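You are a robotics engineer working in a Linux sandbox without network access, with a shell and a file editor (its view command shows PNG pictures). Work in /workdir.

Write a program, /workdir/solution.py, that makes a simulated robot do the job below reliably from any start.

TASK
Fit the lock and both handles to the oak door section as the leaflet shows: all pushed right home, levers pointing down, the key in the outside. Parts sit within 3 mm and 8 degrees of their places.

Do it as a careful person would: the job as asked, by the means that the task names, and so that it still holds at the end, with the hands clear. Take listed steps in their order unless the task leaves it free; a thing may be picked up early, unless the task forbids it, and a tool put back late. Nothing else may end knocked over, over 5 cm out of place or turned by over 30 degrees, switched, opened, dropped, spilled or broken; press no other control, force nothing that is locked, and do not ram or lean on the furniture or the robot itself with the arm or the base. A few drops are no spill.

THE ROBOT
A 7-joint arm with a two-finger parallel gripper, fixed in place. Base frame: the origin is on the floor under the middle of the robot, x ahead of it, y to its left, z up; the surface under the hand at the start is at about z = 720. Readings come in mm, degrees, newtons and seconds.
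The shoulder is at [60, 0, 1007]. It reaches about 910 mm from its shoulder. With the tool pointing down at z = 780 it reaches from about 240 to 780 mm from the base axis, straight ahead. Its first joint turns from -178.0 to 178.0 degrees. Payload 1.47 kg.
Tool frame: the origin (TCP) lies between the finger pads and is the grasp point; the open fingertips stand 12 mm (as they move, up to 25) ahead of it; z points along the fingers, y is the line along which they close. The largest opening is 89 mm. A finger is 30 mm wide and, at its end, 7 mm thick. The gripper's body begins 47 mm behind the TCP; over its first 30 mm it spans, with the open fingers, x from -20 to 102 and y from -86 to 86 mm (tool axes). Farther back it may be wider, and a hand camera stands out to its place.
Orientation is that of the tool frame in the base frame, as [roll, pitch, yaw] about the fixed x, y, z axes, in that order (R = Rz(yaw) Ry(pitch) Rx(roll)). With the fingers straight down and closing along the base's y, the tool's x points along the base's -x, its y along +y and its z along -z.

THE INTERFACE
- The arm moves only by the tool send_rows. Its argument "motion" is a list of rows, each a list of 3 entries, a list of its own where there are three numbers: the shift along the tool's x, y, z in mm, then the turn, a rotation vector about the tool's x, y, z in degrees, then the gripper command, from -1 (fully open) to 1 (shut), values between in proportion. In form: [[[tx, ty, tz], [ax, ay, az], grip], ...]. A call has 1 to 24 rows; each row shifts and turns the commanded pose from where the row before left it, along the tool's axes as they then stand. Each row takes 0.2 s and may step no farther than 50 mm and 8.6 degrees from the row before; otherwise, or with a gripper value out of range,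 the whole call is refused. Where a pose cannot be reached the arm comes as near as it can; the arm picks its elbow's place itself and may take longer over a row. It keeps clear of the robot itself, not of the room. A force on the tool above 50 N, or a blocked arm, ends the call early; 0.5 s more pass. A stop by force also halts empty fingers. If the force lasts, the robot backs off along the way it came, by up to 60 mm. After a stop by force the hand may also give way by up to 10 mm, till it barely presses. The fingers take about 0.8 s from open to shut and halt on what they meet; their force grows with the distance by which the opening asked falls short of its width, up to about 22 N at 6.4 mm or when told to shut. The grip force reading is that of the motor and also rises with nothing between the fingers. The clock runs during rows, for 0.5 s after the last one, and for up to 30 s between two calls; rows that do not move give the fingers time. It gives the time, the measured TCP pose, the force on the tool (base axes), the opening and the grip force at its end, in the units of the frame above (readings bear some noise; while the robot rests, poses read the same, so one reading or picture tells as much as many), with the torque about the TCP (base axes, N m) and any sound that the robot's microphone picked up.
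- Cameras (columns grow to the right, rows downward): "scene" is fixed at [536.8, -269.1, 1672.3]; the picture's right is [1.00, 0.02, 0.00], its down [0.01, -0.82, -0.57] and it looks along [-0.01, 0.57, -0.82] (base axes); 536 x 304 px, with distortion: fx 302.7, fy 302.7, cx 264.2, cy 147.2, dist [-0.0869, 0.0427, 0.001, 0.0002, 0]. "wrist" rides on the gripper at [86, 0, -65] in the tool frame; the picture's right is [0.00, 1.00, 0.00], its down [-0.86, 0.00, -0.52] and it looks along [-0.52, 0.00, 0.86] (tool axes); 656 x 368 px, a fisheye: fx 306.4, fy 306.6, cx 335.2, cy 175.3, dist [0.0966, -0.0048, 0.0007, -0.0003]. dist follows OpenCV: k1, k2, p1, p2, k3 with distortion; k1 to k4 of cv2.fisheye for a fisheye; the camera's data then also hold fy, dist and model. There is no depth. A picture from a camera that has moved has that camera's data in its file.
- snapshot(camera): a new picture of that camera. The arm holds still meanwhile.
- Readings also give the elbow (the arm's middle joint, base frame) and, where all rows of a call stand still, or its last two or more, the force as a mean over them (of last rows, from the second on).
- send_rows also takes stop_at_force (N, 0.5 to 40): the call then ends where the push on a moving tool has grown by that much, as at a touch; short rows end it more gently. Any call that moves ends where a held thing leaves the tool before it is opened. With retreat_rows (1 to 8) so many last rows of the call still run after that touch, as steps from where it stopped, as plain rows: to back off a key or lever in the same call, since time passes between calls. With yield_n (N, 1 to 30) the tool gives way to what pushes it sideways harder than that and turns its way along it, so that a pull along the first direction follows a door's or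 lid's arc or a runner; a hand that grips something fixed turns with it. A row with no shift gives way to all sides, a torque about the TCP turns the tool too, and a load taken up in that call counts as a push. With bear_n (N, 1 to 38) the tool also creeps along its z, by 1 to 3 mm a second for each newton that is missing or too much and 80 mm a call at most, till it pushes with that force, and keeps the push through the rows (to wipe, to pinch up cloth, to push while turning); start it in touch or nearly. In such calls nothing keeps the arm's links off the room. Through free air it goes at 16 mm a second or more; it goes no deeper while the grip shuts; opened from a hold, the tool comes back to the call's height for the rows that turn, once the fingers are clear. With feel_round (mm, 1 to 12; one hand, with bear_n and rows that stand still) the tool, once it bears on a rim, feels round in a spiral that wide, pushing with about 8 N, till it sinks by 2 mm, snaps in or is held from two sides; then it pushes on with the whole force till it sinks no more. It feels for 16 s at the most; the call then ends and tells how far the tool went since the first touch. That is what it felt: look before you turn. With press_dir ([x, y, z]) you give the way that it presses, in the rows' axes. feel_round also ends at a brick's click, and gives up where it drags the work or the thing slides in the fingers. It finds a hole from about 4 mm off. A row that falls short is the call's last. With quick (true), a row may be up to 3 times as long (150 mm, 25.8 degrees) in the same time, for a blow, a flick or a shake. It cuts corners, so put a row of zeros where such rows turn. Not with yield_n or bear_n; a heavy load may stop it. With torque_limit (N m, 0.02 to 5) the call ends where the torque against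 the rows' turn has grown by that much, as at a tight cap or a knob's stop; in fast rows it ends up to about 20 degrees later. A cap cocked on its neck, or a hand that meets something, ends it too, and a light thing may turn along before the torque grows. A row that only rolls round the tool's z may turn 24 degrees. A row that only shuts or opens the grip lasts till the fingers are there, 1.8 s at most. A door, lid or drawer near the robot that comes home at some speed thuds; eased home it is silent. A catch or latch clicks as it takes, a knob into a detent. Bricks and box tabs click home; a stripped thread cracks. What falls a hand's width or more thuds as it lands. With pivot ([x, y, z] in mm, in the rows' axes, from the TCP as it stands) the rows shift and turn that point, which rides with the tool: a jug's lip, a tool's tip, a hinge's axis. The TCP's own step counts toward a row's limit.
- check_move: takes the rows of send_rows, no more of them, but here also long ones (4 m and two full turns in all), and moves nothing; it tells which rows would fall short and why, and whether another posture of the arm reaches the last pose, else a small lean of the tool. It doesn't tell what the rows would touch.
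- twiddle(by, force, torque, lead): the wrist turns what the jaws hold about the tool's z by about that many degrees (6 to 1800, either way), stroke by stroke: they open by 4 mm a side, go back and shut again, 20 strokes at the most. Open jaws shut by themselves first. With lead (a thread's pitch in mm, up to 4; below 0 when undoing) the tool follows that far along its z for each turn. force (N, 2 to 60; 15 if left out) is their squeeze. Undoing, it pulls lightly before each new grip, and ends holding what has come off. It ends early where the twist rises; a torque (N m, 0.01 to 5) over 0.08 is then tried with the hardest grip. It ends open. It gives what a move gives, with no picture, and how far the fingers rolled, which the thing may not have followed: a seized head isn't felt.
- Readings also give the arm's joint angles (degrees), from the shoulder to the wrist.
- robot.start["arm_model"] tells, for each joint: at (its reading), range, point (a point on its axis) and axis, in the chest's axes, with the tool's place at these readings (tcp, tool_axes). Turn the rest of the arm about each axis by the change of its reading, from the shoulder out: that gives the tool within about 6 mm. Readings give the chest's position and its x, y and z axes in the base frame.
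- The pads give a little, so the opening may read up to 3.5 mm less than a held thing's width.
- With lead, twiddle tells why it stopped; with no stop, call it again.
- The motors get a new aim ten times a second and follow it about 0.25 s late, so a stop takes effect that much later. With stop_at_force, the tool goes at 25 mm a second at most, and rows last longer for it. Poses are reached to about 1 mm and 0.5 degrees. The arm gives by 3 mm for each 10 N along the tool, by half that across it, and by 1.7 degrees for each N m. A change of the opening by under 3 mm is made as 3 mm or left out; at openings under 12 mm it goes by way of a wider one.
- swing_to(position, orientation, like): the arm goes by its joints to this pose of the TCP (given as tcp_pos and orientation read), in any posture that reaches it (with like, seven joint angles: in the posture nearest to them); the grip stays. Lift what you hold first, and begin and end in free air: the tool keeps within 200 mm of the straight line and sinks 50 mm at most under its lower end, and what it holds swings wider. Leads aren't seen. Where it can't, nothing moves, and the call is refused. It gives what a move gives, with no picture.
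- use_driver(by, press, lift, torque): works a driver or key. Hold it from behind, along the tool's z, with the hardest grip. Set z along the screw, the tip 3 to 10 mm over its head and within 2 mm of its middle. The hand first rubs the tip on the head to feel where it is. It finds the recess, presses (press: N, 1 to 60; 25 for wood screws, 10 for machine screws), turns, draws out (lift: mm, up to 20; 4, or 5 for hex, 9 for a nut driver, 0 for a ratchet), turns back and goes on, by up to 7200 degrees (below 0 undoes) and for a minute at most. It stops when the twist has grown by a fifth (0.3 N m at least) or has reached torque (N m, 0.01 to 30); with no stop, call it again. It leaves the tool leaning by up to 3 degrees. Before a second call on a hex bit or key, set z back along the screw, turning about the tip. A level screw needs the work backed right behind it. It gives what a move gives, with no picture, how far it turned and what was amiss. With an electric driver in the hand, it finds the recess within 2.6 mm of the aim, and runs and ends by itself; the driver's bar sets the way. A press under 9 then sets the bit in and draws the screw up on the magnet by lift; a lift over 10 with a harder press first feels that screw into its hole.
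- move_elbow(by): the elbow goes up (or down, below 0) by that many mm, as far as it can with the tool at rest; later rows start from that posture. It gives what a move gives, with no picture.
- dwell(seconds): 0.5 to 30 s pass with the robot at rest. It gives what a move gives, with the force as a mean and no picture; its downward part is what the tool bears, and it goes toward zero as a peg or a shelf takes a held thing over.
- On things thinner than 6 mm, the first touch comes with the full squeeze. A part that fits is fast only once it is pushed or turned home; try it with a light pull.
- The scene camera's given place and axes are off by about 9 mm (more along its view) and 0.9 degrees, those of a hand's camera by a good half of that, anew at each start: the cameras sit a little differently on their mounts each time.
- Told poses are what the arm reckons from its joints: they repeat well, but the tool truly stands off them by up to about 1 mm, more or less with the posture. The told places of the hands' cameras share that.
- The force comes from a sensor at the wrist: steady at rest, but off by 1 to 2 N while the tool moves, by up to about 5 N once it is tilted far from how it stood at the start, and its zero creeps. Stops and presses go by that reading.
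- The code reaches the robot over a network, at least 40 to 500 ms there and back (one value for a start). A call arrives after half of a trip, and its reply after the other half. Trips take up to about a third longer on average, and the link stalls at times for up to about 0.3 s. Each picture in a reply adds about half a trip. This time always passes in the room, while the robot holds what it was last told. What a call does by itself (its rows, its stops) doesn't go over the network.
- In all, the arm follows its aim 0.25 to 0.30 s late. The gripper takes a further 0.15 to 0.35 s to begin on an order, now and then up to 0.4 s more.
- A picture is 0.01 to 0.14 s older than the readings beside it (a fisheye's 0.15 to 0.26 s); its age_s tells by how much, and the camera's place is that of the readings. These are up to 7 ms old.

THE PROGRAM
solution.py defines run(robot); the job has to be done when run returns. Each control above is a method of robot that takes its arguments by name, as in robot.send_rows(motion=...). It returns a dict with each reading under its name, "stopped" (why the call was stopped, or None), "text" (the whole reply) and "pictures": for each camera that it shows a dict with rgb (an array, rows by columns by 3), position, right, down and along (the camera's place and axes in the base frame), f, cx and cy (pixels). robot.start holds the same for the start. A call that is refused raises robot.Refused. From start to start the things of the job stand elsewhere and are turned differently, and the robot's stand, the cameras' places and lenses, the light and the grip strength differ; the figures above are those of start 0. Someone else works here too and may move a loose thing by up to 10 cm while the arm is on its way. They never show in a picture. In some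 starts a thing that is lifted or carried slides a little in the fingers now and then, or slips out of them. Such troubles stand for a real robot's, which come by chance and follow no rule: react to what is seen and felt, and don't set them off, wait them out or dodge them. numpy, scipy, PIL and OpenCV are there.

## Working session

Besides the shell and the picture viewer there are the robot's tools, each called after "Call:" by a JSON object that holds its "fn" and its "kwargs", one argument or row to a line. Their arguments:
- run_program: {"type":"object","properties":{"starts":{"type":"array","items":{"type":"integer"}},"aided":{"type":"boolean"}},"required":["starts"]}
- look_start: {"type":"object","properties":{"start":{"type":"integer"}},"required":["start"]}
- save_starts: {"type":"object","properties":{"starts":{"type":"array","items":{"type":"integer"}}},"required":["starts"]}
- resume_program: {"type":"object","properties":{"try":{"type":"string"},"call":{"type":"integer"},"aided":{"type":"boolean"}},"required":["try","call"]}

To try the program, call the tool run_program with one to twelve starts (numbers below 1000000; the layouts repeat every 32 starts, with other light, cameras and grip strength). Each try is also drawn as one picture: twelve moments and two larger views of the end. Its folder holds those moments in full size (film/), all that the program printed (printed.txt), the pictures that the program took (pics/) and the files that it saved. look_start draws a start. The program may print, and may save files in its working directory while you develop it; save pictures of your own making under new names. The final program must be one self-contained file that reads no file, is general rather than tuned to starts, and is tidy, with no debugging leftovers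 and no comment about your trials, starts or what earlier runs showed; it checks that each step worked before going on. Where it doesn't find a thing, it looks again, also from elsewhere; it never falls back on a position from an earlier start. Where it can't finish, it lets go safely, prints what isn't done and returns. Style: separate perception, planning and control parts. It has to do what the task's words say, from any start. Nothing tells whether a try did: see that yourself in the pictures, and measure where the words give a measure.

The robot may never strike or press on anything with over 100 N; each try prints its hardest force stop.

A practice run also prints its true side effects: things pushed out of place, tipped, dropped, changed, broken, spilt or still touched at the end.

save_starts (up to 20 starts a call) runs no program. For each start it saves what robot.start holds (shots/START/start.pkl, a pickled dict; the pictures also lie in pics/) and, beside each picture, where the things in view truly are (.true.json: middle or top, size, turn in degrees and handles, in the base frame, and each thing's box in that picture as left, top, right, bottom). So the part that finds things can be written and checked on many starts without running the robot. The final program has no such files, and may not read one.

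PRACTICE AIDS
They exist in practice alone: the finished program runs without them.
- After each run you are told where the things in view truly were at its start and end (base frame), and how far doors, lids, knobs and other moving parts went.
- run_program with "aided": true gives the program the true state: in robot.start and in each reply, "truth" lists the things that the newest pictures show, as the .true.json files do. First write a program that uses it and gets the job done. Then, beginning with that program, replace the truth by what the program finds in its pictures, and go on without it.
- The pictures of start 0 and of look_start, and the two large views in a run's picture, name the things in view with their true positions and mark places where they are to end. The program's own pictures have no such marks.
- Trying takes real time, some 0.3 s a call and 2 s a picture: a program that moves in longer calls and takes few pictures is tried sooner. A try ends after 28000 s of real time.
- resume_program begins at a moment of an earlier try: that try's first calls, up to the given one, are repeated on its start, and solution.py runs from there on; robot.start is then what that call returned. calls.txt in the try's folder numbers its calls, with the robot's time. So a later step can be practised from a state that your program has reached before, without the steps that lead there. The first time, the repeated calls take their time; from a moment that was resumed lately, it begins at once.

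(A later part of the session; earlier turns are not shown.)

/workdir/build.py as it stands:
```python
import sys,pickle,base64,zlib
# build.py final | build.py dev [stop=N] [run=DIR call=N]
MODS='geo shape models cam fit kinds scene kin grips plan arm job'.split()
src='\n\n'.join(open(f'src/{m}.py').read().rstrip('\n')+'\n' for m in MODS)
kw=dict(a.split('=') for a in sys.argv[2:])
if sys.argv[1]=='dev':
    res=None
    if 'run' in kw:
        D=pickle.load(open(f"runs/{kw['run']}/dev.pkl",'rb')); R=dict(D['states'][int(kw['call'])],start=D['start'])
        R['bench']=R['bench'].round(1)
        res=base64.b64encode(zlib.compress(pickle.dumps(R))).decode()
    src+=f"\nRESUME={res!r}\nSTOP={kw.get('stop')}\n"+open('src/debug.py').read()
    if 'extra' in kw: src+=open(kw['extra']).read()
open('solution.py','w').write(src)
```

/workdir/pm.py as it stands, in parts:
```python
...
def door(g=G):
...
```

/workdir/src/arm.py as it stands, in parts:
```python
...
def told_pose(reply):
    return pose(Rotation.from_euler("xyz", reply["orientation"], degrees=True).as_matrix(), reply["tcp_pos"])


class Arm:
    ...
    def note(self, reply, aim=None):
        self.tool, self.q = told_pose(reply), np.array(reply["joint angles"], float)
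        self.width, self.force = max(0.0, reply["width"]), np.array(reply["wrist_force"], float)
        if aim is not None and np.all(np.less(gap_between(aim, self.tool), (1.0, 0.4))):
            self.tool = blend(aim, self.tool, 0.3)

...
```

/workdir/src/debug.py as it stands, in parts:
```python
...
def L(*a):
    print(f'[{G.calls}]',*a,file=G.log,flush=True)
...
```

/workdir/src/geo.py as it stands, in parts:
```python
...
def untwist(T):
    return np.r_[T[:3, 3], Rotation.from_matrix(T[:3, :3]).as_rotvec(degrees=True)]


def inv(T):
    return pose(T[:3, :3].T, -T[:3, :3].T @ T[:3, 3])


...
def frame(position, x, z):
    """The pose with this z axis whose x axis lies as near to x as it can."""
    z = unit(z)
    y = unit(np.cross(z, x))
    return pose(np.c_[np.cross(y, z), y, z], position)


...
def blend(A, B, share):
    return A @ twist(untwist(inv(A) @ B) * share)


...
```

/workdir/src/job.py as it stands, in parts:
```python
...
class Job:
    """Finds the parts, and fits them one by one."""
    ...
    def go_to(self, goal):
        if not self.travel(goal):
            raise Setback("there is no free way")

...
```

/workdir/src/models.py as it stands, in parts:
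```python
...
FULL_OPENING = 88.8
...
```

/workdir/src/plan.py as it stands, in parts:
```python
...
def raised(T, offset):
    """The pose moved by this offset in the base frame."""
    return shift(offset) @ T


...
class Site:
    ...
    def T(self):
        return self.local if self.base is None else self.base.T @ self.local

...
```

```bash
cd /workdir && grep -v "reg \|confirm" runs/025_start0/log.txt | cut -c1-200 | sed 's/^\[[0-9]*\] //'
```

```text
 review 3 lever 0.45 d1.7/0 rose 0.43 d1.4/8 1s
 plan HOME0 c2.2 take 27/36 0.0 leave 0/-80 1.6 sh3 1s
 held 0.48 w49.5 [ 0.1   0.1   0.41  0.05 -0.    0.04] err [-0.47 -0.57 -0.1 ] 
 held 0.41 w49.5 [-0.02  0.28  0.22  0.09  0.    0.08] err [-0.09  0.12 -1.06] 
 picked F [ 0.3 -0.4 -1.3]
 carry HOME0 c1.5 take - leave 1/-80 1.5 sh3
 held 0.50 w49.5 [ 0.01  0.05  0.08 -0.04 -0.   -0.03] err [-0.2   1.29 -0.61] 
  touch 0.6 3.40 5.7/-0.9 5.7/-0.9 4.4/-0.9 4.6/-1.0 4.3/-1.0 4.3/-0.9 3.8/-1.1 3.0/-1.1 3.3/-1.0 3.2/-1.1 3.2/-1.0 2.2/-0.2
A
0 [ 0.21 -0.5  -0.15] [ 0.21 -0.49 -1.1 ] [54.4, 21.6, -22.5, 92.8, 9.2, 67.6, 74.7]
1 [ 0.21 -0.5  -0.05] [ 0.28 -0.71 -1.1 ] [54.4, 21.6, -22.5, 92.8, 9.2, 67.6, 74.7]
2 [ 0.21 -0.5   0.05] [ 0.28 -0.57 -1.1 ] [54.4, 21.6, -22.5, 92.8, 9.2, 67.6, 74.7]
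3 [ 0.21 -0.5   0.15] [ 0.21 -0.64 -1.1 ] [54.4, 21.6, -22.5, 92.8, 9.2, 67.6, 74.7]
4 [ 0.21 -0.5   0.25] [ 0.14 -0.57 -1.1 ] [54.4, 21.6, -22.5, 92.8, 9.2, 67.6, 74.7]
5 [ 0.21 -0.5   0.35] [ 0.21 -0.49 -1.1 ] [54.4, 21.6, -22.5, 92.8, 9.2, 67.6, 74.7]
6 [ 0.21 -0.5   0.45] [ 0.14 -0.57 -1.1 ] [54.4, 21.6, -22.5, 92.8, 9.2, 67.6, 74.7]
7 [ 0.21 -0.5   0.55] [ 0.14 -0.57 -1.1 ] [54.4, 21.6, -22.5, 92.8, 9.2, 67.6, 74.7]
8 [ 0.21 -0.5   0.45] [ 0.07 -0.49 -1.2 ] [54.4, 21.6, -22.5, 92.8, 9.2, 67.5, 74.7]
9 [ 0.21 -0.36  0.15] [ 0.28 -0.57 -1.1 ] [54.4, 21.6, -22.5, 92.8, 9.2, 67.5, 74.7]
10 [ 0.14 -0.43  0.05] [ 0.21 -0.49 -0.9 ] [54.4, 21.6, -22.5, 92.9, 9.2, 67.5, 74.6]
11 [ 0.21 -0.36  0.15] [ 0.21 -0.64 -1.1 ] [54.4, 21.6, -22.5, 92.9, 9.2, 67.5, 74.6]
12 [ 0.21 -0.36  0.25] [ 0.21 -0.64 -1.  ] [54.4, 21.6, -22.5, 92.9, 9.2, 67.5, 74.6]
13 [ 0.21 -0.36  0.35] [ 0.14 -0.57 -1.  ] [54.4, 21.6, -22.5, 92.9, 9.2, 67.5, 74.6]
14 [ 0.28 -0.43  0.45] [ 0.5  -0.64 -1.  ] [54.4, 21.6, -22.5, 92.9, 9.2, 67.4, 74.6]
15 [ 0.21 -0.5   0.15] [ 0.35 -0.64 -0.9 ] [54.4, 21.6, -22.5, 92.9, 9.2, 67.4, 74.6]
16 [ 0.21 -0.5   0.25] [ 0.28 -0.71 -0.9 ] [54.4, 21.6, -22.5, 92.9, 9.2, 67.4, 74.6]
17 [ 0.21 -0.5   0.35] [ 0.28 -0.71 -0.9 ] [54.4, 21.6, -22.5, 92.9, 9.2, 67.4, 74.6]
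18 [ 0.21 -0.5   0.45] [ 0.21 -0.64 -1.  ] [54.4, 21.6, -22.5, 92.9, 9.2, 67.4, 74.6]
19 [ 0.21 -0.5   0.55] [ 0.28 -0.71 -1.  ] [54.4, 21.6, -22.5, 92.9, 9.2, 67.4, 74.6]
20 [ 0.21 -0.5   0.25] [ 0.28 -0.71 -0.8 ] [54.4, 21.6, -22.5, 93.0, 9.2, 67.3, 74.6]
21 [ 0.21 -0.5   0.35] [ 0.28 -0.85 -0.9 ] [54.4, 21.6, -22.5, 93.0, 9.2, 67.3, 74.6]
22 [ 0.21 -0.5   0.45] [ 0.14 -0.71 -0.8 ] [54.4, 21.6, -22.5, 93.0, 9.2, 67.3, 74.6]
23 [ 0.21 -0.5   0.55] [ 0.43 -0.71 -0.8 ] [54.4, 21.6, -22.5, 93.0, 9.2, 67.3, 74.6]
24 [ 0.21 -0.5   0.65] [ 0.35 -0.64 -0.9 ] [54.4, 21.6, -22.5, 93.0, 9.2, 67.3, 74.6]
25 [ 0.28 -0.57  0.75] [ 0.   -0.57  1.4 ] [54.4, 21.6, -22.5, 93.0, 9.3, 67.2, 74.6]
25 [ 0.21 -0.5   0.75] [ 0.57 -0.71  2.  ] [54.4, 21.6, -22.5, 93.1, 9.3, 67.2, 74.6]
24 [ 0.21 -0.5   0.65] [ 0.57 -0.71  2.  ] [54.4, 21.6, -22.5, 93.1, 9.3, 67.2, 74.6]
23 [ 0.14 -0.43  0.55] [ 0.71 -0.71  0.6 ] [54.4, 21.6, -22.5, 93.0, 9.2, 67.3, 74.6]
22 [ 0.14 -0.43  0.45] [ 0.21 -0.64 -0.  ] [54.4, 21.6, -22.5, 93.0, 9.2, 67.4, 74.6]
21 [ 0.21 -0.5   0.35] [ 0.07 -0.49 -0.3 ] [54.4, 21.6, -22.5, 93.0, 9.2, 67.3, 74.6]
20 [ 0.21 -0.5   0.25] [ 0.   -0.57 -0.4 ] [54.4, 21.6, -22.5, 93.0, 9.2, 67.3, 74.6]
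19 [ 0.21 -0.5   0.15] [ 0.07 -0.64 -0.4 ] [54.4, 21.6, -22.5, 93.0, 9.2, 67.3, 74.6]
18 [ 0.21 -0.5   0.05] [ 0.21 -0.49 -0.4 ] [54.4, 21.6, -22.5, 93.0, 9.2, 67.3, 74.6]
17 [ 0.21 -0.5  -0.05] [ 0.14 -0.57 -0.4 ] [54.4, 21.6, -22.5, 93.0, 9.2, 67.3, 74.6]
16 [ 0.21 -0.5  -0.15] [ 0.14 -0.57 -0.4 ] [54.4, 21.6, -22.5, 93.0, 9.2, 67.3, 74.6]
15 [ 0.21 -0.5  -0.25] [ 0.14 -0.57 -0.4 ] [54.4, 21.6, -22.5, 93.0, 9.2, 67.3, 74.6]
14 [ 0.21 -0.5  -0.35] [ 0.21 -0.64 -0.4 ] [54.4, 21.6, -22.5, 93.0, 9.2, 67.3, 74.6]
13 [ 0.21 -0.5   0.25] [ 0.28 -0.71 -1.1 ] [54.4, 21.6, -22.5, 92.9, 9.2, 67.4, 74.7]
12 [ 0.07 -0.5  -0.15] [ 0.28 -0.71 -1.  ] [54.4, 21.6, -22.5, 93.0, 9.2, 67.4, 74.7]
11 [ 0.14 -0.43 -0.25] [ 0.35 -0.64 -1.1 ] [54.4, 21.6, -22.5, 93.0, 9.2, 67.4, 74.7]
rest
[ 0.14 -0.43 -0.25] [ 0.28 -0.71 -1.1 ]
[ 0.14 -0.43 -0.25] [ 0.14 -0.57 -1.2 ]
[ 0.07 -0.5  -0.25] [ 0.14 -0.71 -1.1 ]
with rest rows
12 [ 0.14 -0.43 -0.15] [ 0.28 -0.71 -1.  ]
14 [ 0.14 -0.43  0.05] [ 0.35 -0.92 -1.2 ]
16 [ 0.07 -0.5   0.25] [ 0.28 -0.71 -1.2 ]
18 [ 0.07 -0.5   0.15] [ 0.14 -0.71 -1.2 ]
20 [ 0.07 -0.5   0.25] [ 0.21 -0.64 -1.  ]
22 [ 0.07 -0.5   0.45] [ 0.21 -0.92 -1.  ]
24 [ 0.07 -0.5   0.65] [ 0.28 -0.71 -0.9 ]
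 held 0.50 w49.5 [-0.   -0.02  0.02 -0.07  0.    0.02] err [-0.66  0.66 -0.38] 
  touch 0.6 2.66 5.8/-1.1 4.5/-1.1 4.6/-0.9 4.6/-1.1 4.6/-1.0 3.2/-0.9 3.4/-0.9 3.4/-0.9 3.4/-1.1 2.4/-0.3
 held 0.61 w49.5 [-0.   -0.15 -0.04 -0.06 -0.   -0.01] err [-0.11  0.04 -0.63] 
  aim [-0.36  0.24 -0.27]
 held 0.57 w49.5 [ 0.03 -0.1  -0.03 -0.04 -0.   -0.03] err [-0.55 -0.55 -0.82] 
  aim [-0.58 -0.15 -0.25]
face [ 0.14 -0.71 -1.2 ]
13.5 [ 0.25 -0.54  0.13] [-0.07  0.07  0.2 ]
13.3 [ 0.25 -0.74  0.13] [-0.07  0.21  0.1 ]
13.1 [ 0.25 -0.94  0.13] [-0.    0.14  0.1 ]
12.9 [ 0.32  0.21 -0.07] [0.  0.  0.2]
12.7 [ 0.25 -0.06 -0.07] [-0.07  0.07  0.1 ]
12.5 [ 0.32 -0.34 -0.07] [-0.    0.14  0.1 ]
12.3 [ 0.32 -0.54 -0.07] [0. 0. 0.]
12.1 [ 0.32 -0.74 -0.07] [0.07 0.07 0.1 ]
11.9 [ 0.32 -0.94 -0.07] [0.  0.  0.2]
11.7 [ 0.32 -1.14 -0.07] [0.07 0.07 0.1 ]
11.5 [ 0.32 -0.77 -0.17] [ 0.36 -1.91 -0.1 ]
11.3 [ 0.32 -0.97 -0.17] [ 0.43 -2.69  0.1 ]
11.1 [ 0.32 -1.17 -0.17] [ 0.36 -2.62  0.2 ]
10.9 [ 0.32 -1.37 -0.17] [ 0.36 -2.62  0.1 ]
10.7 [ 0.32 -1.57 -0.17] [ 0.22 -2.62  0.1 ]
10.5 [ 0.32 -1.77 -0.17] [ 0.22 -2.62  0.1 ]
10.3 [ 0.25 -1.9  -0.17] [ 0.29 -3.25  0.2 ]
10.1 [ 0.25 -2.1  -0.17] [ 0.22 -3.04  0.3 ]
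9.9 [ 0.25 -2.3  -0.17] [ 0.36 -3.32  0.3 ]
9.7 [ 0.32 -2.57 -0.17] [-1.05 -3.75  0.5 ]
9.5 [ 0.32 -2.77 -0.17] [-0.91 -3.75  0.8 ]
9.3 [ 0.1  -2.9   0.03] [ 1.07 -4.88 -1.4 ]
9.1 [ 0.1  -3.1   0.03] [ 1.14 -4.81 -1.2 ]
z-1.6  0.3,-3.8,-0.9 |  0.9,-3.7,-0.4 |  0.4,-2.9,-0.5 | -0.9,-2.3, 1.0 | -0.6,-2.7, 0.3 | -1.6,-2.1, 0.9 |  0.9,-3.0,-0.4 |  0.3,-3.0, 0.3 [ 0.63 -0.66  0.23]
z-1.2 -0.1,-2.8,-0.9 |  0.4,-1.6, 0.8 | -0.4,-1.0, 0.5 | -0.5,-1.6, 0.2 | -0.8,-1.7, 0.3 |  0.9,-2.4,-0.2 | -1.1,-2.6, 0.1 |  0.1,-2.3,-0.9 [ 0.77 -1.51 -0.27]
z-0.8  0.9,-1.3, 0.3 |  0.4,-1.1, 0.3 |  0.1,-0.3,-0.1 |  0.1,-0.2, 0.3 |  0.1,-0.7,-0.2 |  0.1,-0.4, 0.2 |  0.4,-1.7,-0.1 | -0.1,-0.5, 0.1 [ 0.28 -2.99  0.03]
z-0.4 -0.1,-0.1, 0.0 |  0.6,-0.3,-0.7 | -0.1,-0.0,-0.1 | -0.1,-0.1, 0.1 | -0.1,-0.6,-0.2 | -0.1,-0.1,-0.1 |  0.0,-0.1,-0.2 | -0.1,-0.2, 0.0 [ 0.49 -3.2   0.33]
z-0.0 -0.1, 0.1, 0.2 | -0.1,-0.1, 0.1 | -0.1,-0.3, 0.0 |  0.1,-0.2, 0.2 | -0.1,-0.2,-0.3 | -0.1,-0.1, 0.1 |  0.1,-0.4,-0.2 |  0.1,-0.1,-0.0 [ 0.64 -4.05  0.03]
z 0.4  0.2,-0.4, 0.2 | -0.0,-0.0,-0.3 |  0.1,-0.1,-0.0 | -0.0,-0.0,-0.1 |  0.2,-0.1, 0.1 |  0.2,-0.2,-0.0 |  0.1,-0.4, 0.1 | -0.1,-0.2,-0.3 [ 0.64 -5.04 -0.17]
z 0.8 -0.1, 0.1,-0.1 | -0.1,-0.1, 0.1 |  0.0,-0.1,-0.3 |  0.1,-0.3,-0.1 |  0.0, 0.0, 0.0 |  0.2,-0.1,-0.5 | -0.1,-0.1, 0.0 | -0.1,-0.1,-0.1 [ 0.64 -5.61 -0.27]
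z 1.2  0.0,-0.1, 0.1 | -0.2,-0.2, 0.1 | -0.1,-0.3, 0.1 |  0.1,-0.1,-0.2 |  0.0,-0.1, 0.1 |  0.1,-0.1,-0.3 |  0.1,-0.4, 0.1 | -0.1,-0.1,-0.1 [ 0.01 -6.95 -0.37]
 held 0.58 w49.5 [ 0.   -0.06 -0.05 -0.01 -0.    0.06] err [ 0.22  0.07 -0.91] 
END clock 1408 cpu 7 wall 322
```

```bash
cd /workdir && cat > xraw.py <<'E'

class Raw:
    def __init__(s,job): s.j=job; s.T=job.arm.tool.copy(); s.g=1-2*job.arm.opening/FULL_OPENING
    def to(s,T,n=1,rest=0,**k):
        P=[blend(s.T,T,i/n) for i in range(n+1)]+[T]*rest
        return s.path(P[1:],**k)
    def path(s,P,**k):
        P=[s.T]+list(P); T=P[-1]
        st=[untwist(inv(A)@B).tolist() for A,B in zip(P,P[1:])]
        s.rep=s.j.arm.robot.send_rows(motion=[[x[:3],x[3:],s.g] for x in st],**k); s.T=T
        D=s.j.scene.door.T[:3,:3]; s.F=np.array(s.rep['wrist_force'])@D; s.M=np.array(s.rep['ft_torque'])@D; s.told=told_pose(s.rep); s.e=(s.told-T)[:3,3]@D
        s.a=Rotation.from_matrix(s.told[:3,:3]@T[:3,:3].T).as_rotvec(degrees=True)@D
        return s.F
E
cat xraw.py > x21.py; cat >> x21.py <<'E'
def xrun(job):
    np.set_printoptions(precision=2); rng=np.random.default_rng(0); D=job.scene.door.T
    for side in (-1,1):
        T0=D@frame((36,side*110,-50),side*Y,-Z); job.go_to(T0); r=Raw(job); way=-side*D[:3,1]; R=D[:3,:3]
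        for name,n,rest,k in (('plain',3,0,{}),('rest',3,3,{}),('stop',5,1,dict(stop_at_force=6)),('fast',1,1,{})):
            E=[]
            for t in range(6):
                off=R@(rng.uniform(-1.5,1.5),0,rng.uniform(-1.5,1.5)); r.to(raised(T0,off),3); row=[np.r_[r.e,r.a]]
                for d in (3,6,9,12): r.to(raised(T0,off+d*way),n,rest,**k); row.append(np.r_[r.e,r.a])
                E.append(row)
            E=np.array(E); L(side,name,'mean',E[:,1:].mean((0,1)),'sd',E[:,1:].std((0,1)),'first sd',E[:,0].std(0)[:3],'step sd',np.diff(E[:,1:],axis=1).std((0,1))[:3])
            L('   x',' '.join(f'{v:.1f}' for v in E[:3,:,0].ravel()),' z',' '.join(f'{v:.1f}' for v in E[:3,:,2].ravel()))
        job.arm.note(r.rep,r.T)
    L(r.rep['text'])
Job.run=xrun
E
python3 build.py dev run=024_start0 call=456 extra=x21.py
```

```text
(no output)
```

Call:
{"fn": "resume_program", "kwargs": {
  "try": "runs/024_start0",
  "call": 456
}}

```text
start 0: the program ran to its end; ended at 1428 s after 245 calls; force stops 0; side effects: none; picture: runs/026_start0/film.png
truly, at the start (base frame, mm): sash lock middle [322.0, 627.0, 772.0], turned -58.0 degrees; square spindle middle [792.0, 146.0, 747.0], turned -42.0 degrees; lock cylinder middle [750.0, 84.0, 751.0], turned -42.0 degrees; lever rose middle [389.0, 368.0, 745.0], turned -162.0 degrees; keyhole plate middle [364.0, 541.0, 754.0], turned -58.0 degrees; steel lever middle [226.0, 367.0, 730.0], turned 128.0 degrees; lever rose middle [510.0, 235.0, 745.0], turned 64.0 degrees; keyhole plate middle [673.0, 125.0, 754.0], turned -42.0 degrees; steel lever middle [459.0, 165.0, 729.0], turned -4.0 degrees; door key middle [691.0, 36.0, 747.0], turned -42.0 degrees; lock board middle [323.0, 568.0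, 752.0], turned -58.0 degrees
truly, at the end (base frame, mm): sash lock middle [477.0, 329.0, 879.0], turned -45.0 degrees; square spindle middle [503.0, 354.0, 860.0], turned -45.0 degrees; lever rose middle [389.0, 368.0, 745.0], turned -162.0 degrees; keyhole plate middle [432.0, 321.0, 859.0], turned 135.0 degrees; steel lever middle [226.0, 366.0, 730.0], turned 128.0 degrees; lever rose middle [510.0, 235.0, 745.0], turned 64.0 degrees; keyhole plate middle [472.0, 280.0, 859.0], turned -46.0 degrees; steel lever middle [459.0, 165.0, 729.0], turned -4.0 degrees; door key middle [691.0, 36.0, 747.0], turned -42.0 degrees; lock board middle [323.0, 568.0, 752.0], turned -58.0 degrees; leaflet middle [823.0, 335.0, 853.0], turned -45.0 degrees; brown sample box lid flap middle [692.0, 756.0, 721.0], turned to 0.0 degrees (shut 90.0, open 0.0); cylinder board middle [694.0, 81.0, 752.0], turned -42.0 degrees
truly, parts that move: brown sample box lid flap turns from 90 (shut) to 0 (open) degrees: 0 at the start, 0 to 0 on the way, 0 at the end
```

```bash
cd /workdir && cat runs/026_start0/log.txt | cut -c1-220 | sed 's/^\[[0-9]*\] //'
```

```text
-1 plain mean [-0.08  0.11 -0.1   0.2  -0.08 -0.13] sd [0.18 0.17 0.3  0.   0.   0.05] first sd [0.13 0.27 0.3 ] step sd [0.22 0.23 0.23]
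   x 0.2 0.2 0.1 -0.1 -0.3 -0.2 -0.3 -0.2 -0.3 0.2 0.3 0.2 -0.0 0.1 -0.2  z 0.4 0.2 -0.0 -0.4 -0.3 -0.1 -0.4 -0.6 -0.4 -0.3 0.2 0.4 0.5 0.1 -0.0
-1 rest mean [-0.22 -0.   -0.16  0.2  -0.08 -0.19] sd [0.24 0.25 0.28 0.   0.   0.  ] first sd [0.19 0.26 0.25] step sd [0.17 0.37 0.21]
   x 0.5 0.2 0.1 0.1 0.1 0.1 -0.1 0.0 0.0 -0.2 0.3 -0.1 -0.2 -0.1 -0.2  z 0.2 0.2 0.1 -0.0 -0.0 -0.4 -0.0 -0.0 -0.1 -0.1 -0.0 -0.4 -0.3 -0.2 -0.6
-1 stop mean [-0.47  0.01 -0.19  0.2  -0.08 -0.19] sd [0.22 0.4  0.26 0.   0.   0.02] first sd [0.15 0.4  0.32] step sd [0.23 0.3  0.25]
   x -0.5 -0.5 -0.6 -0.7 -0.8 -0.3 -0.4 -0.4 -0.4 0.3 -0.3 -0.3 -0.3 -0.2 -0.6  z -0.4 0.0 -0.3 0.1 -0.2 -0.5 -0.2 -0.2 -0.3 -0.5 0.1 -0.1 -0.1 0.0 0.0
-1 fast mean [-0.67  0.07 -0.14  0.2  -0.08 -0.19] sd [0.31 0.22 0.27 0.   0.   0.03] first sd [0.35 0.23 0.2 ] step sd [0.25 0.21 0.2 ]
   x -0.0 0.1 -0.1 -0.4 -0.2 -1.1 -0.9 -0.2 -0.5 -0.6 -0.3 -0.4 -0.8 -0.9 -0.6  z -0.3 -0.6 -0.7 -0.6 -0.7 0.3 0.3 0.1 -0.3 -0.4 0.1 0.1 0.1 -0.2 -0.3
1 plain mean [ 0.21 -0.35  0.53 -0.   -0.18  0.11] sd [0.17 0.16 0.26 0.02 0.02 0.02] first sd [0.16 0.37 0.41] step sd [0.11 0.23 0.27]
   x -0.1 0.4 0.2 0.3 0.4 0.2 0.0 -0.0 0.2 0.1 -0.1 -0.1 -0.0 0.1 0.1  z 1.1 1.2 0.4 0.9 0.4 -0.2 0.8 0.6 0.7 0.5 0.2 0.7 0.5 0.7 0.6
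1 rest mean [ 0.38 -0.23  0.45 -0.   -0.18  0.11] sd [0.18 0.18 0.3  0.   0.   0.  ] first sd [0.12 0.48 0.29] step sd [0.21 0.2  0.15]
   x 0.4 0.5 0.7 0.7 0.4 0.4 0.3 0.4 0.4 0.5 0.6 -0.1 0.4 0.2 0.6  z 0.3 0.1 -0.0 0.3 0.5 0.3 0.2 0.2 0.4 0.3 1.1 -0.0 0.3 0.2 0.1
1 stop mean [ 0.49 -0.25  0.92 -0.   -0.18  0.11] sd [0.22 0.28 0.15 0.   0.   0.  ] first sd [0.31 0.34 0.09] step sd [0.21 0.33 0.15]
   x 0.7 0.6 0.4 0.7 0.5 0.4 0.6 0.9 0.8 0.8 0.3 0.2 0.4 0.5 0.4  z 0.8 0.7 0.6 0.8 0.7 0.7 0.8 0.9 0.7 1.0 0.7 0.9 0.6 0.9 0.9
1 fast mean [ 0.54 -0.27  0.71 -0.   -0.18  0.11] sd [0.2  0.19 0.29 0.   0.   0.  ] first sd [0.27 0.25 0.39] step sd [0.25 0.26 0.19]
   x 0.6 0.5 0.5 0.7 0.8 0.1 0.4 0.5 0.5 0.5 0.2 0.4 0.8 0.9 0.7  z 0.8 0.6 0.8 0.8 1.0 -0.0 0.5 0.4 0.4 0.2 0.7 1.1 0.9 1.2 0.9
clock: 1427.5
tcp_pos: [435.2, 424.7, 862.7]
orientation: [179.8, 0.0, 135.0]
wrist_force: [0.2, -0.7, -1.3]
ft_torque: [0.09, 0.04, 0.0]
width: 40.8
finger_force: 0.1
joint angles: [47.6, 24.5, 1.1, 102.2, -0.6, 53.1, -86.1]
elbow: [173.0, 125.9, 1251.9]
joints allow a turn about the tool's z of: [290.0, -120.0]
chest position: [-0.1, 0.1, 1006.7]
chest axes: [[1.0, 0.0, 0.0], [0.0, 1.0, 0.0], [0.0, 0.0, 1.0]]
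END clock 1428 cpu 3 wall 184
```

```bash
cd /workdir && ls && wc -l src/*.py && cat build.py
```

```text
bak
build.py
cal0.pkl
cal1.pkl
corr0.npy
dev.py
door0.npy
e1.py
ed.py
lab.py
mont.py
mount0.npy
o1.txt
o2.txt
old
ov.png
ov.py
oz.py
pics
pm.py
rect.py
runs
shots
show.py
solution.py
src
start0
t1.py
t10.py
t11.py
t12.py
t13.py
t2.py
t20.py
t21.py
t22.py
t23.py
t24.py
t25.py
t26.py
t27.py
t28.py
t29.py
t3.py
t30.py
t31.py
t32.py
t33.py
t34.py
t35.py
t36.py
t37.py
t38.py
t39.py
t4.py
t40.py
t41.py
t5.py
t6.py
t7.py
t8.py
t9.py
v
x20.py
x21.py
xraw.py
    69 src/arm.py
   166 src/cam.py
    99 src/debug.py
   110 src/fit.py
    81 src/geo.py
   124 src/grips.py
   276 src/job.py
    60 src/kin.py
    73 src/kinds.py
   156 src/models.py
   352 src/plan.py
   304 src/scene.py
   184 src/shape.py
  2054 total
import sys,pickle,base64,zlib
# build.py final | build.py dev [stop=N] [run=DIR call=N]
MODS='geo shape models cam fit kinds scene kin grips plan arm job'.split()
src='\n\n'.join(open(f'src/{m}.py').read().rstrip('\n')+'\n' for m in MODS)
kw=dict(a.split('=') for a in sys.argv[2:])
if sys.argv[1]=='dev':
    res=None
    if 'run' in kw:
        D=pickle.load(open(f"runs/{kw['run']}/dev.pkl",'rb')); R=dict(D['states'][int(kw['call'])],start=D['start'])
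        R['bench']=R['bench'].round(1)
        res=base64.b64encode(zlib.compress(pickle.dumps(R))).decode()
    src+=f"\nRESUME={res!r}\nSTOP={kw.get('stop')}\n"+open('src/debug.py').read()
    if 'extra' in kw: src+=open(kw['extra']).read()
open('solution.py','w').write(src)
```

```bash
cd /workdir && cat src/arm.py src/job.py
```

```text
# =============================================================================
# Control: the arm, the hand and the hand camera
# =============================================================================

MOST_ROWS = 24
STIFFNESS = 3.0                     # N/mm, of the arm against a push from below


class Setback(Exception):
    """A step went wrong in a way that calls for a new look and a new plan."""


def told_pose(reply):
    return pose(Rotation.from_euler("xyz", reply["orientation"], degrees=True).as_matrix(), reply["tcp_pos"])


class Arm:
    """Moves the tool and keeps track of it; the readings' noise is smoothed while it goes as told."""

    def __init__(self, robot):
        self.robot, self.opening = robot, FULL_OPENING
        self.note(robot.start)
        view = robot.start["pictures"]["wrist"]
        self.mount = Mount(inv(self.tool) @ frame(view["position"], view["right"], view["along"]))

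    def note(self, reply, aim=None):
        self.tool, self.q = told_pose(reply), np.array(reply["joint angles"], float)
        self.width, self.force = max(0.0, reply["width"]), np.array(reply["wrist_force"], float)
        if aim is not None and np.all(np.less(gap_between(aim, self.tool), (1.0, 0.4))):
            self.tool = blend(aim, self.tool, 0.3)

    def send(self, poses, **options):
        """One call through these poses; whether it ran to its end."""
        steps = [untwist(inv(A) @ B).tolist() for A, B in zip([self.tool, *poses], poses)]
        reply = self.robot.send_rows(motion=[[step[:3], step[3:], 1 - 2 * self.opening / FULL_OPENING] for step in steps], **options)
        self.note(reply, None if reply["stopped"] else poses[-1])
        return not reply["stopped"]

    def follow(self, poses, **options):
        """Lead the tool through the poses and let it come to rest; whether it got there."""
        poses = [T for A, B in zip([self.tool, *poses], [*poses, poses[-1]]) for T in in_steps(A, B, 44, 7.5)]
        while poses:
            poses[:1] = in_steps(self.tool, poses[0], 48, 8.3)
            batch, poses = poses[:MOST_ROWS], poses[MOST_ROWS:]
            if not self.send(batch, **options) or gap_between(self.tool, batch[-1])[0] > 20:
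                return False
        return True

    def slide(self, goal, step, force=None):
        """Go straight to the goal in steps of this length, or until the push grows by force."""
        return self.follow(in_steps(self.tool, goal, step, 3), **({"stop_at_force": force} if force else {}))

    def touch_down(self, reach, force):
        """Sink by small steps until the tool is pushed up with this force; its pose at the first touch, or None."""
        start, unloaded = self.tool, self.force[2]
        for depth in np.arange(0.3, reach, 0.3):
            self.send([raised(start, -depth * Z)])
            if self.force[2] - unloaded > force:
                return raised(self.tool, (self.force[2] - unloaded) / STIFFNESS * Z)
        return None

    def open_to(self, opening):
        if abs(opening - self.opening) > 0.5:
            self.opening = min(opening, FULL_OPENING)
            self.send([self.tool])
            self.send([self.tool])

    def picture(self):
        return Picture(self.robot.snapshot(camera="wrist")["pictures"]["wrist"], self.tool, self.width, self.mount)
# =============================================================================
# Control: the job
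# =============================================================================

TOUCH = 4.0                         # N
MOST_FEEDS = 16


class Job:
    """Finds the parts, and fits them one by one."""

    def __init__(self, robot):
        self.arm, self.scene, self.load = Arm(robot), Scene(), None
        self.planner = Planner(Kinematics(robot.start), self.arm.mount, self.scene)

    # ---- going and looking ----

    def travel(self, goal):
        """Go to the goal by a free way; whether there is one."""
        load = self.load and (self.load.part.shape, self.load.held)
        obstacles = self.planner.obstacles(self.load and self.load.part)
        poses = self.planner.route(self.arm.tool, self.arm.q, goal, self.arm.width, obstacles, load)
        if poses is not None and not self.arm.follow(poses):
            raise Setback("the arm was stopped on its way")
        self.feel_load()
        return poses is not None

    def go_to(self, goal):
        if not self.travel(goal):
            raise Setback("there is no free way")

    def look_from(self, poses):
        return [self.arm.picture() for T in poses if self.travel(T)]

    def survey(self):
        """Find the door, set the camera's place by it, and find all else."""
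        pictures = []
        for views, spots in self.planner.door_searches():
            pictures += self.look_from(views)
            if self.scene.find_door(spots, pictures):
                break
        else:
            raise Setback("the door section is not to be seen")
        pictures += self.look_from(self.planner.bench_views(0))
        self.scene.calibrate(pictures)
        self.scene.find_missing(pictures, self.scene.door.centre, BENCH_RADIUS)
        self.scene.calibrate(pictures + self.look_from(self.planner.door_views((-1, 1))))

    def search(self, round_number):
        """Look over the whole bench again, each round from other places."""
        pictures = self.look_from(self.planner.bench_views(round_number))
        self.scene.review(pictures, self.scene.door.centre, BENCH_RADIUS)
        self.scene.map_bench(pictures)
        self.scene.find_missing(pictures, self.scene.door.centre, BENCH_RADIUS)

    def examine(self, thing, count):
        """Look closely at this thing and its neighbours, and more widely for any that are gone."""
        centre = thing.centre
        pictures = self.look_from(self.planner.views_round(thing, count))
        if self.scene.review(pictures, centre, 130):
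            pictures += self.look_from(self.planner.wide_views(centre))
            self.scene.review(pictures, centre, 250)
            self.scene.find_missing(pictures, centre, 200)
            raise Setback("something is not where it was")

    # ---- holding ----

    def feel_load(self):
        if self.load and abs(self.arm.width - self.load.contact.width) > 3.5:
            self.lose_load()

    def lose_load(self):
        part, self.load = self.load.part, None
        self.scene.items.remove(part)
        raise Setback(f"the {part.kind.name} slipped from the fingers")

    def watch_load(self):
        """Take a picture, and see in it how the load sits in the fingers."""
        self.feel_load()
        picture, part = self.arm.picture(), self.load.part
        self.load.see(picture.in_tool_frame(self.scene.without(part)))
        part.T = picture.tool @ self.load.held
        return picture

    def held_grip(self):
        return Grip(self.load.contact, inv(self.load.held), 0.0, self.load.exact)

    def pick(self, part, move):
        take, grip = move.take, move.grip
        self.arm.open_to(take.opening)
        self.go_to(raised(take.tool, APPROACH * take.away))
        try:
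            for gap, step in ((20, 4), (0, 1.0)):
                if not self.scene.confirm(part, self.arm.picture()):
                    raise Setback(f"the {part.kind.name} is not where it was")
                goal = raised(part.T @ grip.tool, gap * take.away)
                if not self.arm.slide(goal, step, TOUCH) and gap_between(self.arm.tool, goal)[0] > 2.5:
                    raise Setback(f"the hand met something on its way to the {part.kind.name}")
            self.scene.confirm(part, self.arm.picture())
            load = Load(part, grip, self.arm.tool)
            self.arm.open_to(0)
            if abs(self.arm.width - grip.width) > 2.5:
                raise Setback(f"the fingers did not close right on the {part.kind.name}")
            load.see(self.arm.picture().in_tool_frame(self.scene.without(part)))
            if not self.arm.slide(raised(self.arm.tool, self.scene.lift_needed(part) * Z), 4, 14):
                raise Setback(f"the {part.kind.name} does not come up")
        except Setback:
            self.let_go(take)
            raise
        self.load = load
        self.watch_load()

    def let_go(self, stance):
        self.load = None
        self.arm.open_to(stance.opening)
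        self.arm.slide(raised(self.arm.tool, 12 * stance.away), 3)
        self.arm.slide(raised(self.arm.tool, (APPROACH - 12) * stance.away), 12)

    def set_down(self):
        """Lower the load onto a free spot of the bench, however it comes to lie."""
        part = self.load.part
        any(self.travel(T) for T in self.planner.over_free_spots(part, self.load.held))
        height = apply(self.arm.tool @ self.load.held, part.shape.outline)[:, 2].min() - self.scene.height
        self.arm.slide(raised(self.arm.tool, -(height + 10) * Z), 1.5, TOUCH)
        part.T = self.arm.tool @ self.load.held
        self.let_go(Stance(self.arm.tool, Z, self.arm.width + 12, 0))

    # ---- putting in ----

    def sound(self, site):
        """Touch the door's top with the load's leading end, which tells its height better than a picture."""
        resting = self.planner.sounding(self.load.part.kind, site)[0]
        self.go_to(raised(resting, 16 * Z) @ inv(self.load.held))
        self.watch_load()
        self.arm.slide(raised(resting, 3 * Z) @ inv(self.load.held), 2, TOUCH)
        self.load.touch = self.arm.touch_down(7, 0.6)
        self.arm.slide(raised(self.arm.tool, 16 * Z), 4)

    def aim(self, site):
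        """Look at the load and the site; where the load has to go, by the arm's own reckoning."""
        picture, load = self.watch_load(), self.load
        told = picture.tool
        target = told @ inv(self.scene.register(picture, site.base)) @ self.scene.target(load.part, site, picture)
        if load.touch is not None and site.sideways:
            resting, point = self.planner.sounding(load.part.kind, site)
            felt, seen = apply(load.touch @ load.held, point) - apply(resting, point), apply(target, point) - apply(site.T, point)
            target = raised(target, (felt - seen)[2] * Z)
        return target

    def approach(self, site):
        """Bring the load right before its site; where it has to go."""
        for _ in range(4):
            if site.sideways:
                self.sound(site)
            self.go_to(raised(site.T, -(site.depth + 24) * site.way) @ inv(self.load.held))
            self.lead(self.aim(site), site, site.depth + 5, 4)
            target = self.aim(site)
            if self.load.touch is not None or not site.sideways:
                return target
            self.lead(target, site, site.depth + 24, 4, None)
        raise Setback(f"the {self.load.part.kind.name} doesn't stay put in the fingers")

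    def lead(self, target, site, short, step, force=TOUCH):
        """Lead the load to this far short of the target; how far short it comes to be."""
        self.arm.slide(raised(target, -short * site.way) @ inv(self.load.held), step, force)
        return (target - self.arm.tool @ self.load.held)[:3, 3] @ site.way

    def feed(self, target, site, short, end):
        """Lead the load on from this far short of the target, slowly at first; how far short it comes to be."""
        for goal, step in ((max(end, short - 12), 0.6), (end, 1.2)):
            if short > goal and (short := self.lead(target, site, goal, step)) > goal + 1:
                break
        return short

    def work_in(self, site, end, enough):
        """Lead the load in. Where it meets a lead-in it is moved as that pushes it; on a rim it feels round."""
        aim, short, unloaded = self.approach(site), site.depth + 5, self.arm.force
        offset, feels = np.zeros(3), itertools.cycle(FITTINGS[self.load.part.kind].feels)
        feel = next(feels)
        for _ in range(MOST_FEEDS if site.depth else 1):
            target = nudged(raised(aim, offset), site.way, *feel)
            self.lead(target, site, short, 1.0, None)
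            short = self.feed(target, site, short, end)
            if short < enough:
                return short
            push = self.arm.force - unloaded
            sideways = push - (push @ site.way) * site.way
            if np.linalg.norm(sideways) > 0.6 and np.linalg.norm(offset) < 4:
                offset = offset + 0.6 * unit(sideways)
            else:
                feel = next(feels)
            short = self.lead(target, site, short + 2.5, 1.5, None)
            self.watch_load()
        return None

    def put(self, move):
        """Bring the load to its site, and let it go once it is borne there."""
        site, part = move.site, self.load.part
        end, enough = (-1.5, 3) if site.home is None else (move.leave.short, max(FITTINGS[part.kind].most_short, move.leave.short + 1.5))
        short = self.work_in(site, end, enough)
        if short is None or (site.sideways and self.arm.touch_down(6, 1.5) is None):
            left = (site.T - self.arm.tool @ self.load.held)[:3, 3] @ site.way
            self.arm.slide(raised(self.arm.tool, (left - site.depth - 24) * site.way), 3)
            raise Setback(f"the {part.kind.name} does not go in")
        self.feel_load()
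        self.scene.place(part, site, max(short, 0))
        self.let_go(move.leave)

    def push(self, part, way, force):
        """Push a part that is in the door towards its home, with the fingers."""
        opening, above, start, end = self.planner.pushing(part, way)
        self.arm.open_to(opening)
        self.go_to(above)
        picture = self.arm.picture()
        bias = picture.tool.copy() @ inv(self.scene.register(picture, self.scene.door))
        if self.arm.slide(bias @ start, 4, TOUCH):
            self.arm.slide(bias @ end, 1.0, force)
            part.T = self.scene.home_of(part)
            self.arm.slide(bias @ raised(end, -10 * way), 5)
        self.arm.slide(raised(self.arm.tool, APPROACH * Z), 15)

    def make_good(self, sides):
        """Look at the door from these sides, and push home whatever stands out; whether all is home."""
        for force in (12, 25, 38, None):
            proud = self.scene.inspect(self.look_from(self.planner.door_views(sides)))
            for part in proud if force else ():
                self.push(part, unit(self.scene.shortfall(part)), force)
            if not proud:
                return True
        return False

    def advance(self, part):
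        """Move the part once: into the door, or to where it can be taken better."""
        self.examine(part, 3)
        move = self.planner.next_move(part)
        if move is None:
            raise Setback(f"there is no way to take the {part.kind.name}")
        if move.site.base in self.scene.of(*BOARDS):
            self.examine(Thing(part.shape, move.site.T), 2)
        self.pick(part, move)
        move = self.planner.carry_on(part, self.held_grip(), move)
        if move is None:
            raise Setback(f"the {part.kind.name} sits badly in the fingers")
        self.put(move)
        if part.home is not None:
            self.push(part, move.site.way, 10)
            self.make_good(self.scene.sides_of(move.site.way))

    def fit_all(self, kinds):
        """Fit all parts of these kinds; whether that worked."""
        setbacks, searches = Counter(), itertools.count(1)
        for _ in range(8 * sum(len(kind.homes) for kind in kinds)):
            loose = [part for part in self.scene.of(*kinds) if part.home is None]
            if not loose and not any(map(self.scene.lacks, kinds)):
                return True
            part = min(loose, key=lambda part: (setbacks[part], kinds.index(part.kind)), default=None)
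            try:
                self.advance(part) if part else self.search(next(searches))
            except Setback as setback:
                print(f"Trying again: {setback}.")
                setbacks[part] += 1
                if self.load:
                    self.set_down()
        return False

    def run(self):
        self.survey()
        for kinds in STEPS:
            if not self.fit_all(kinds):
                break
        else:
            self.make_good((-1, 1))


def run(robot):
    Job(robot).run()
```

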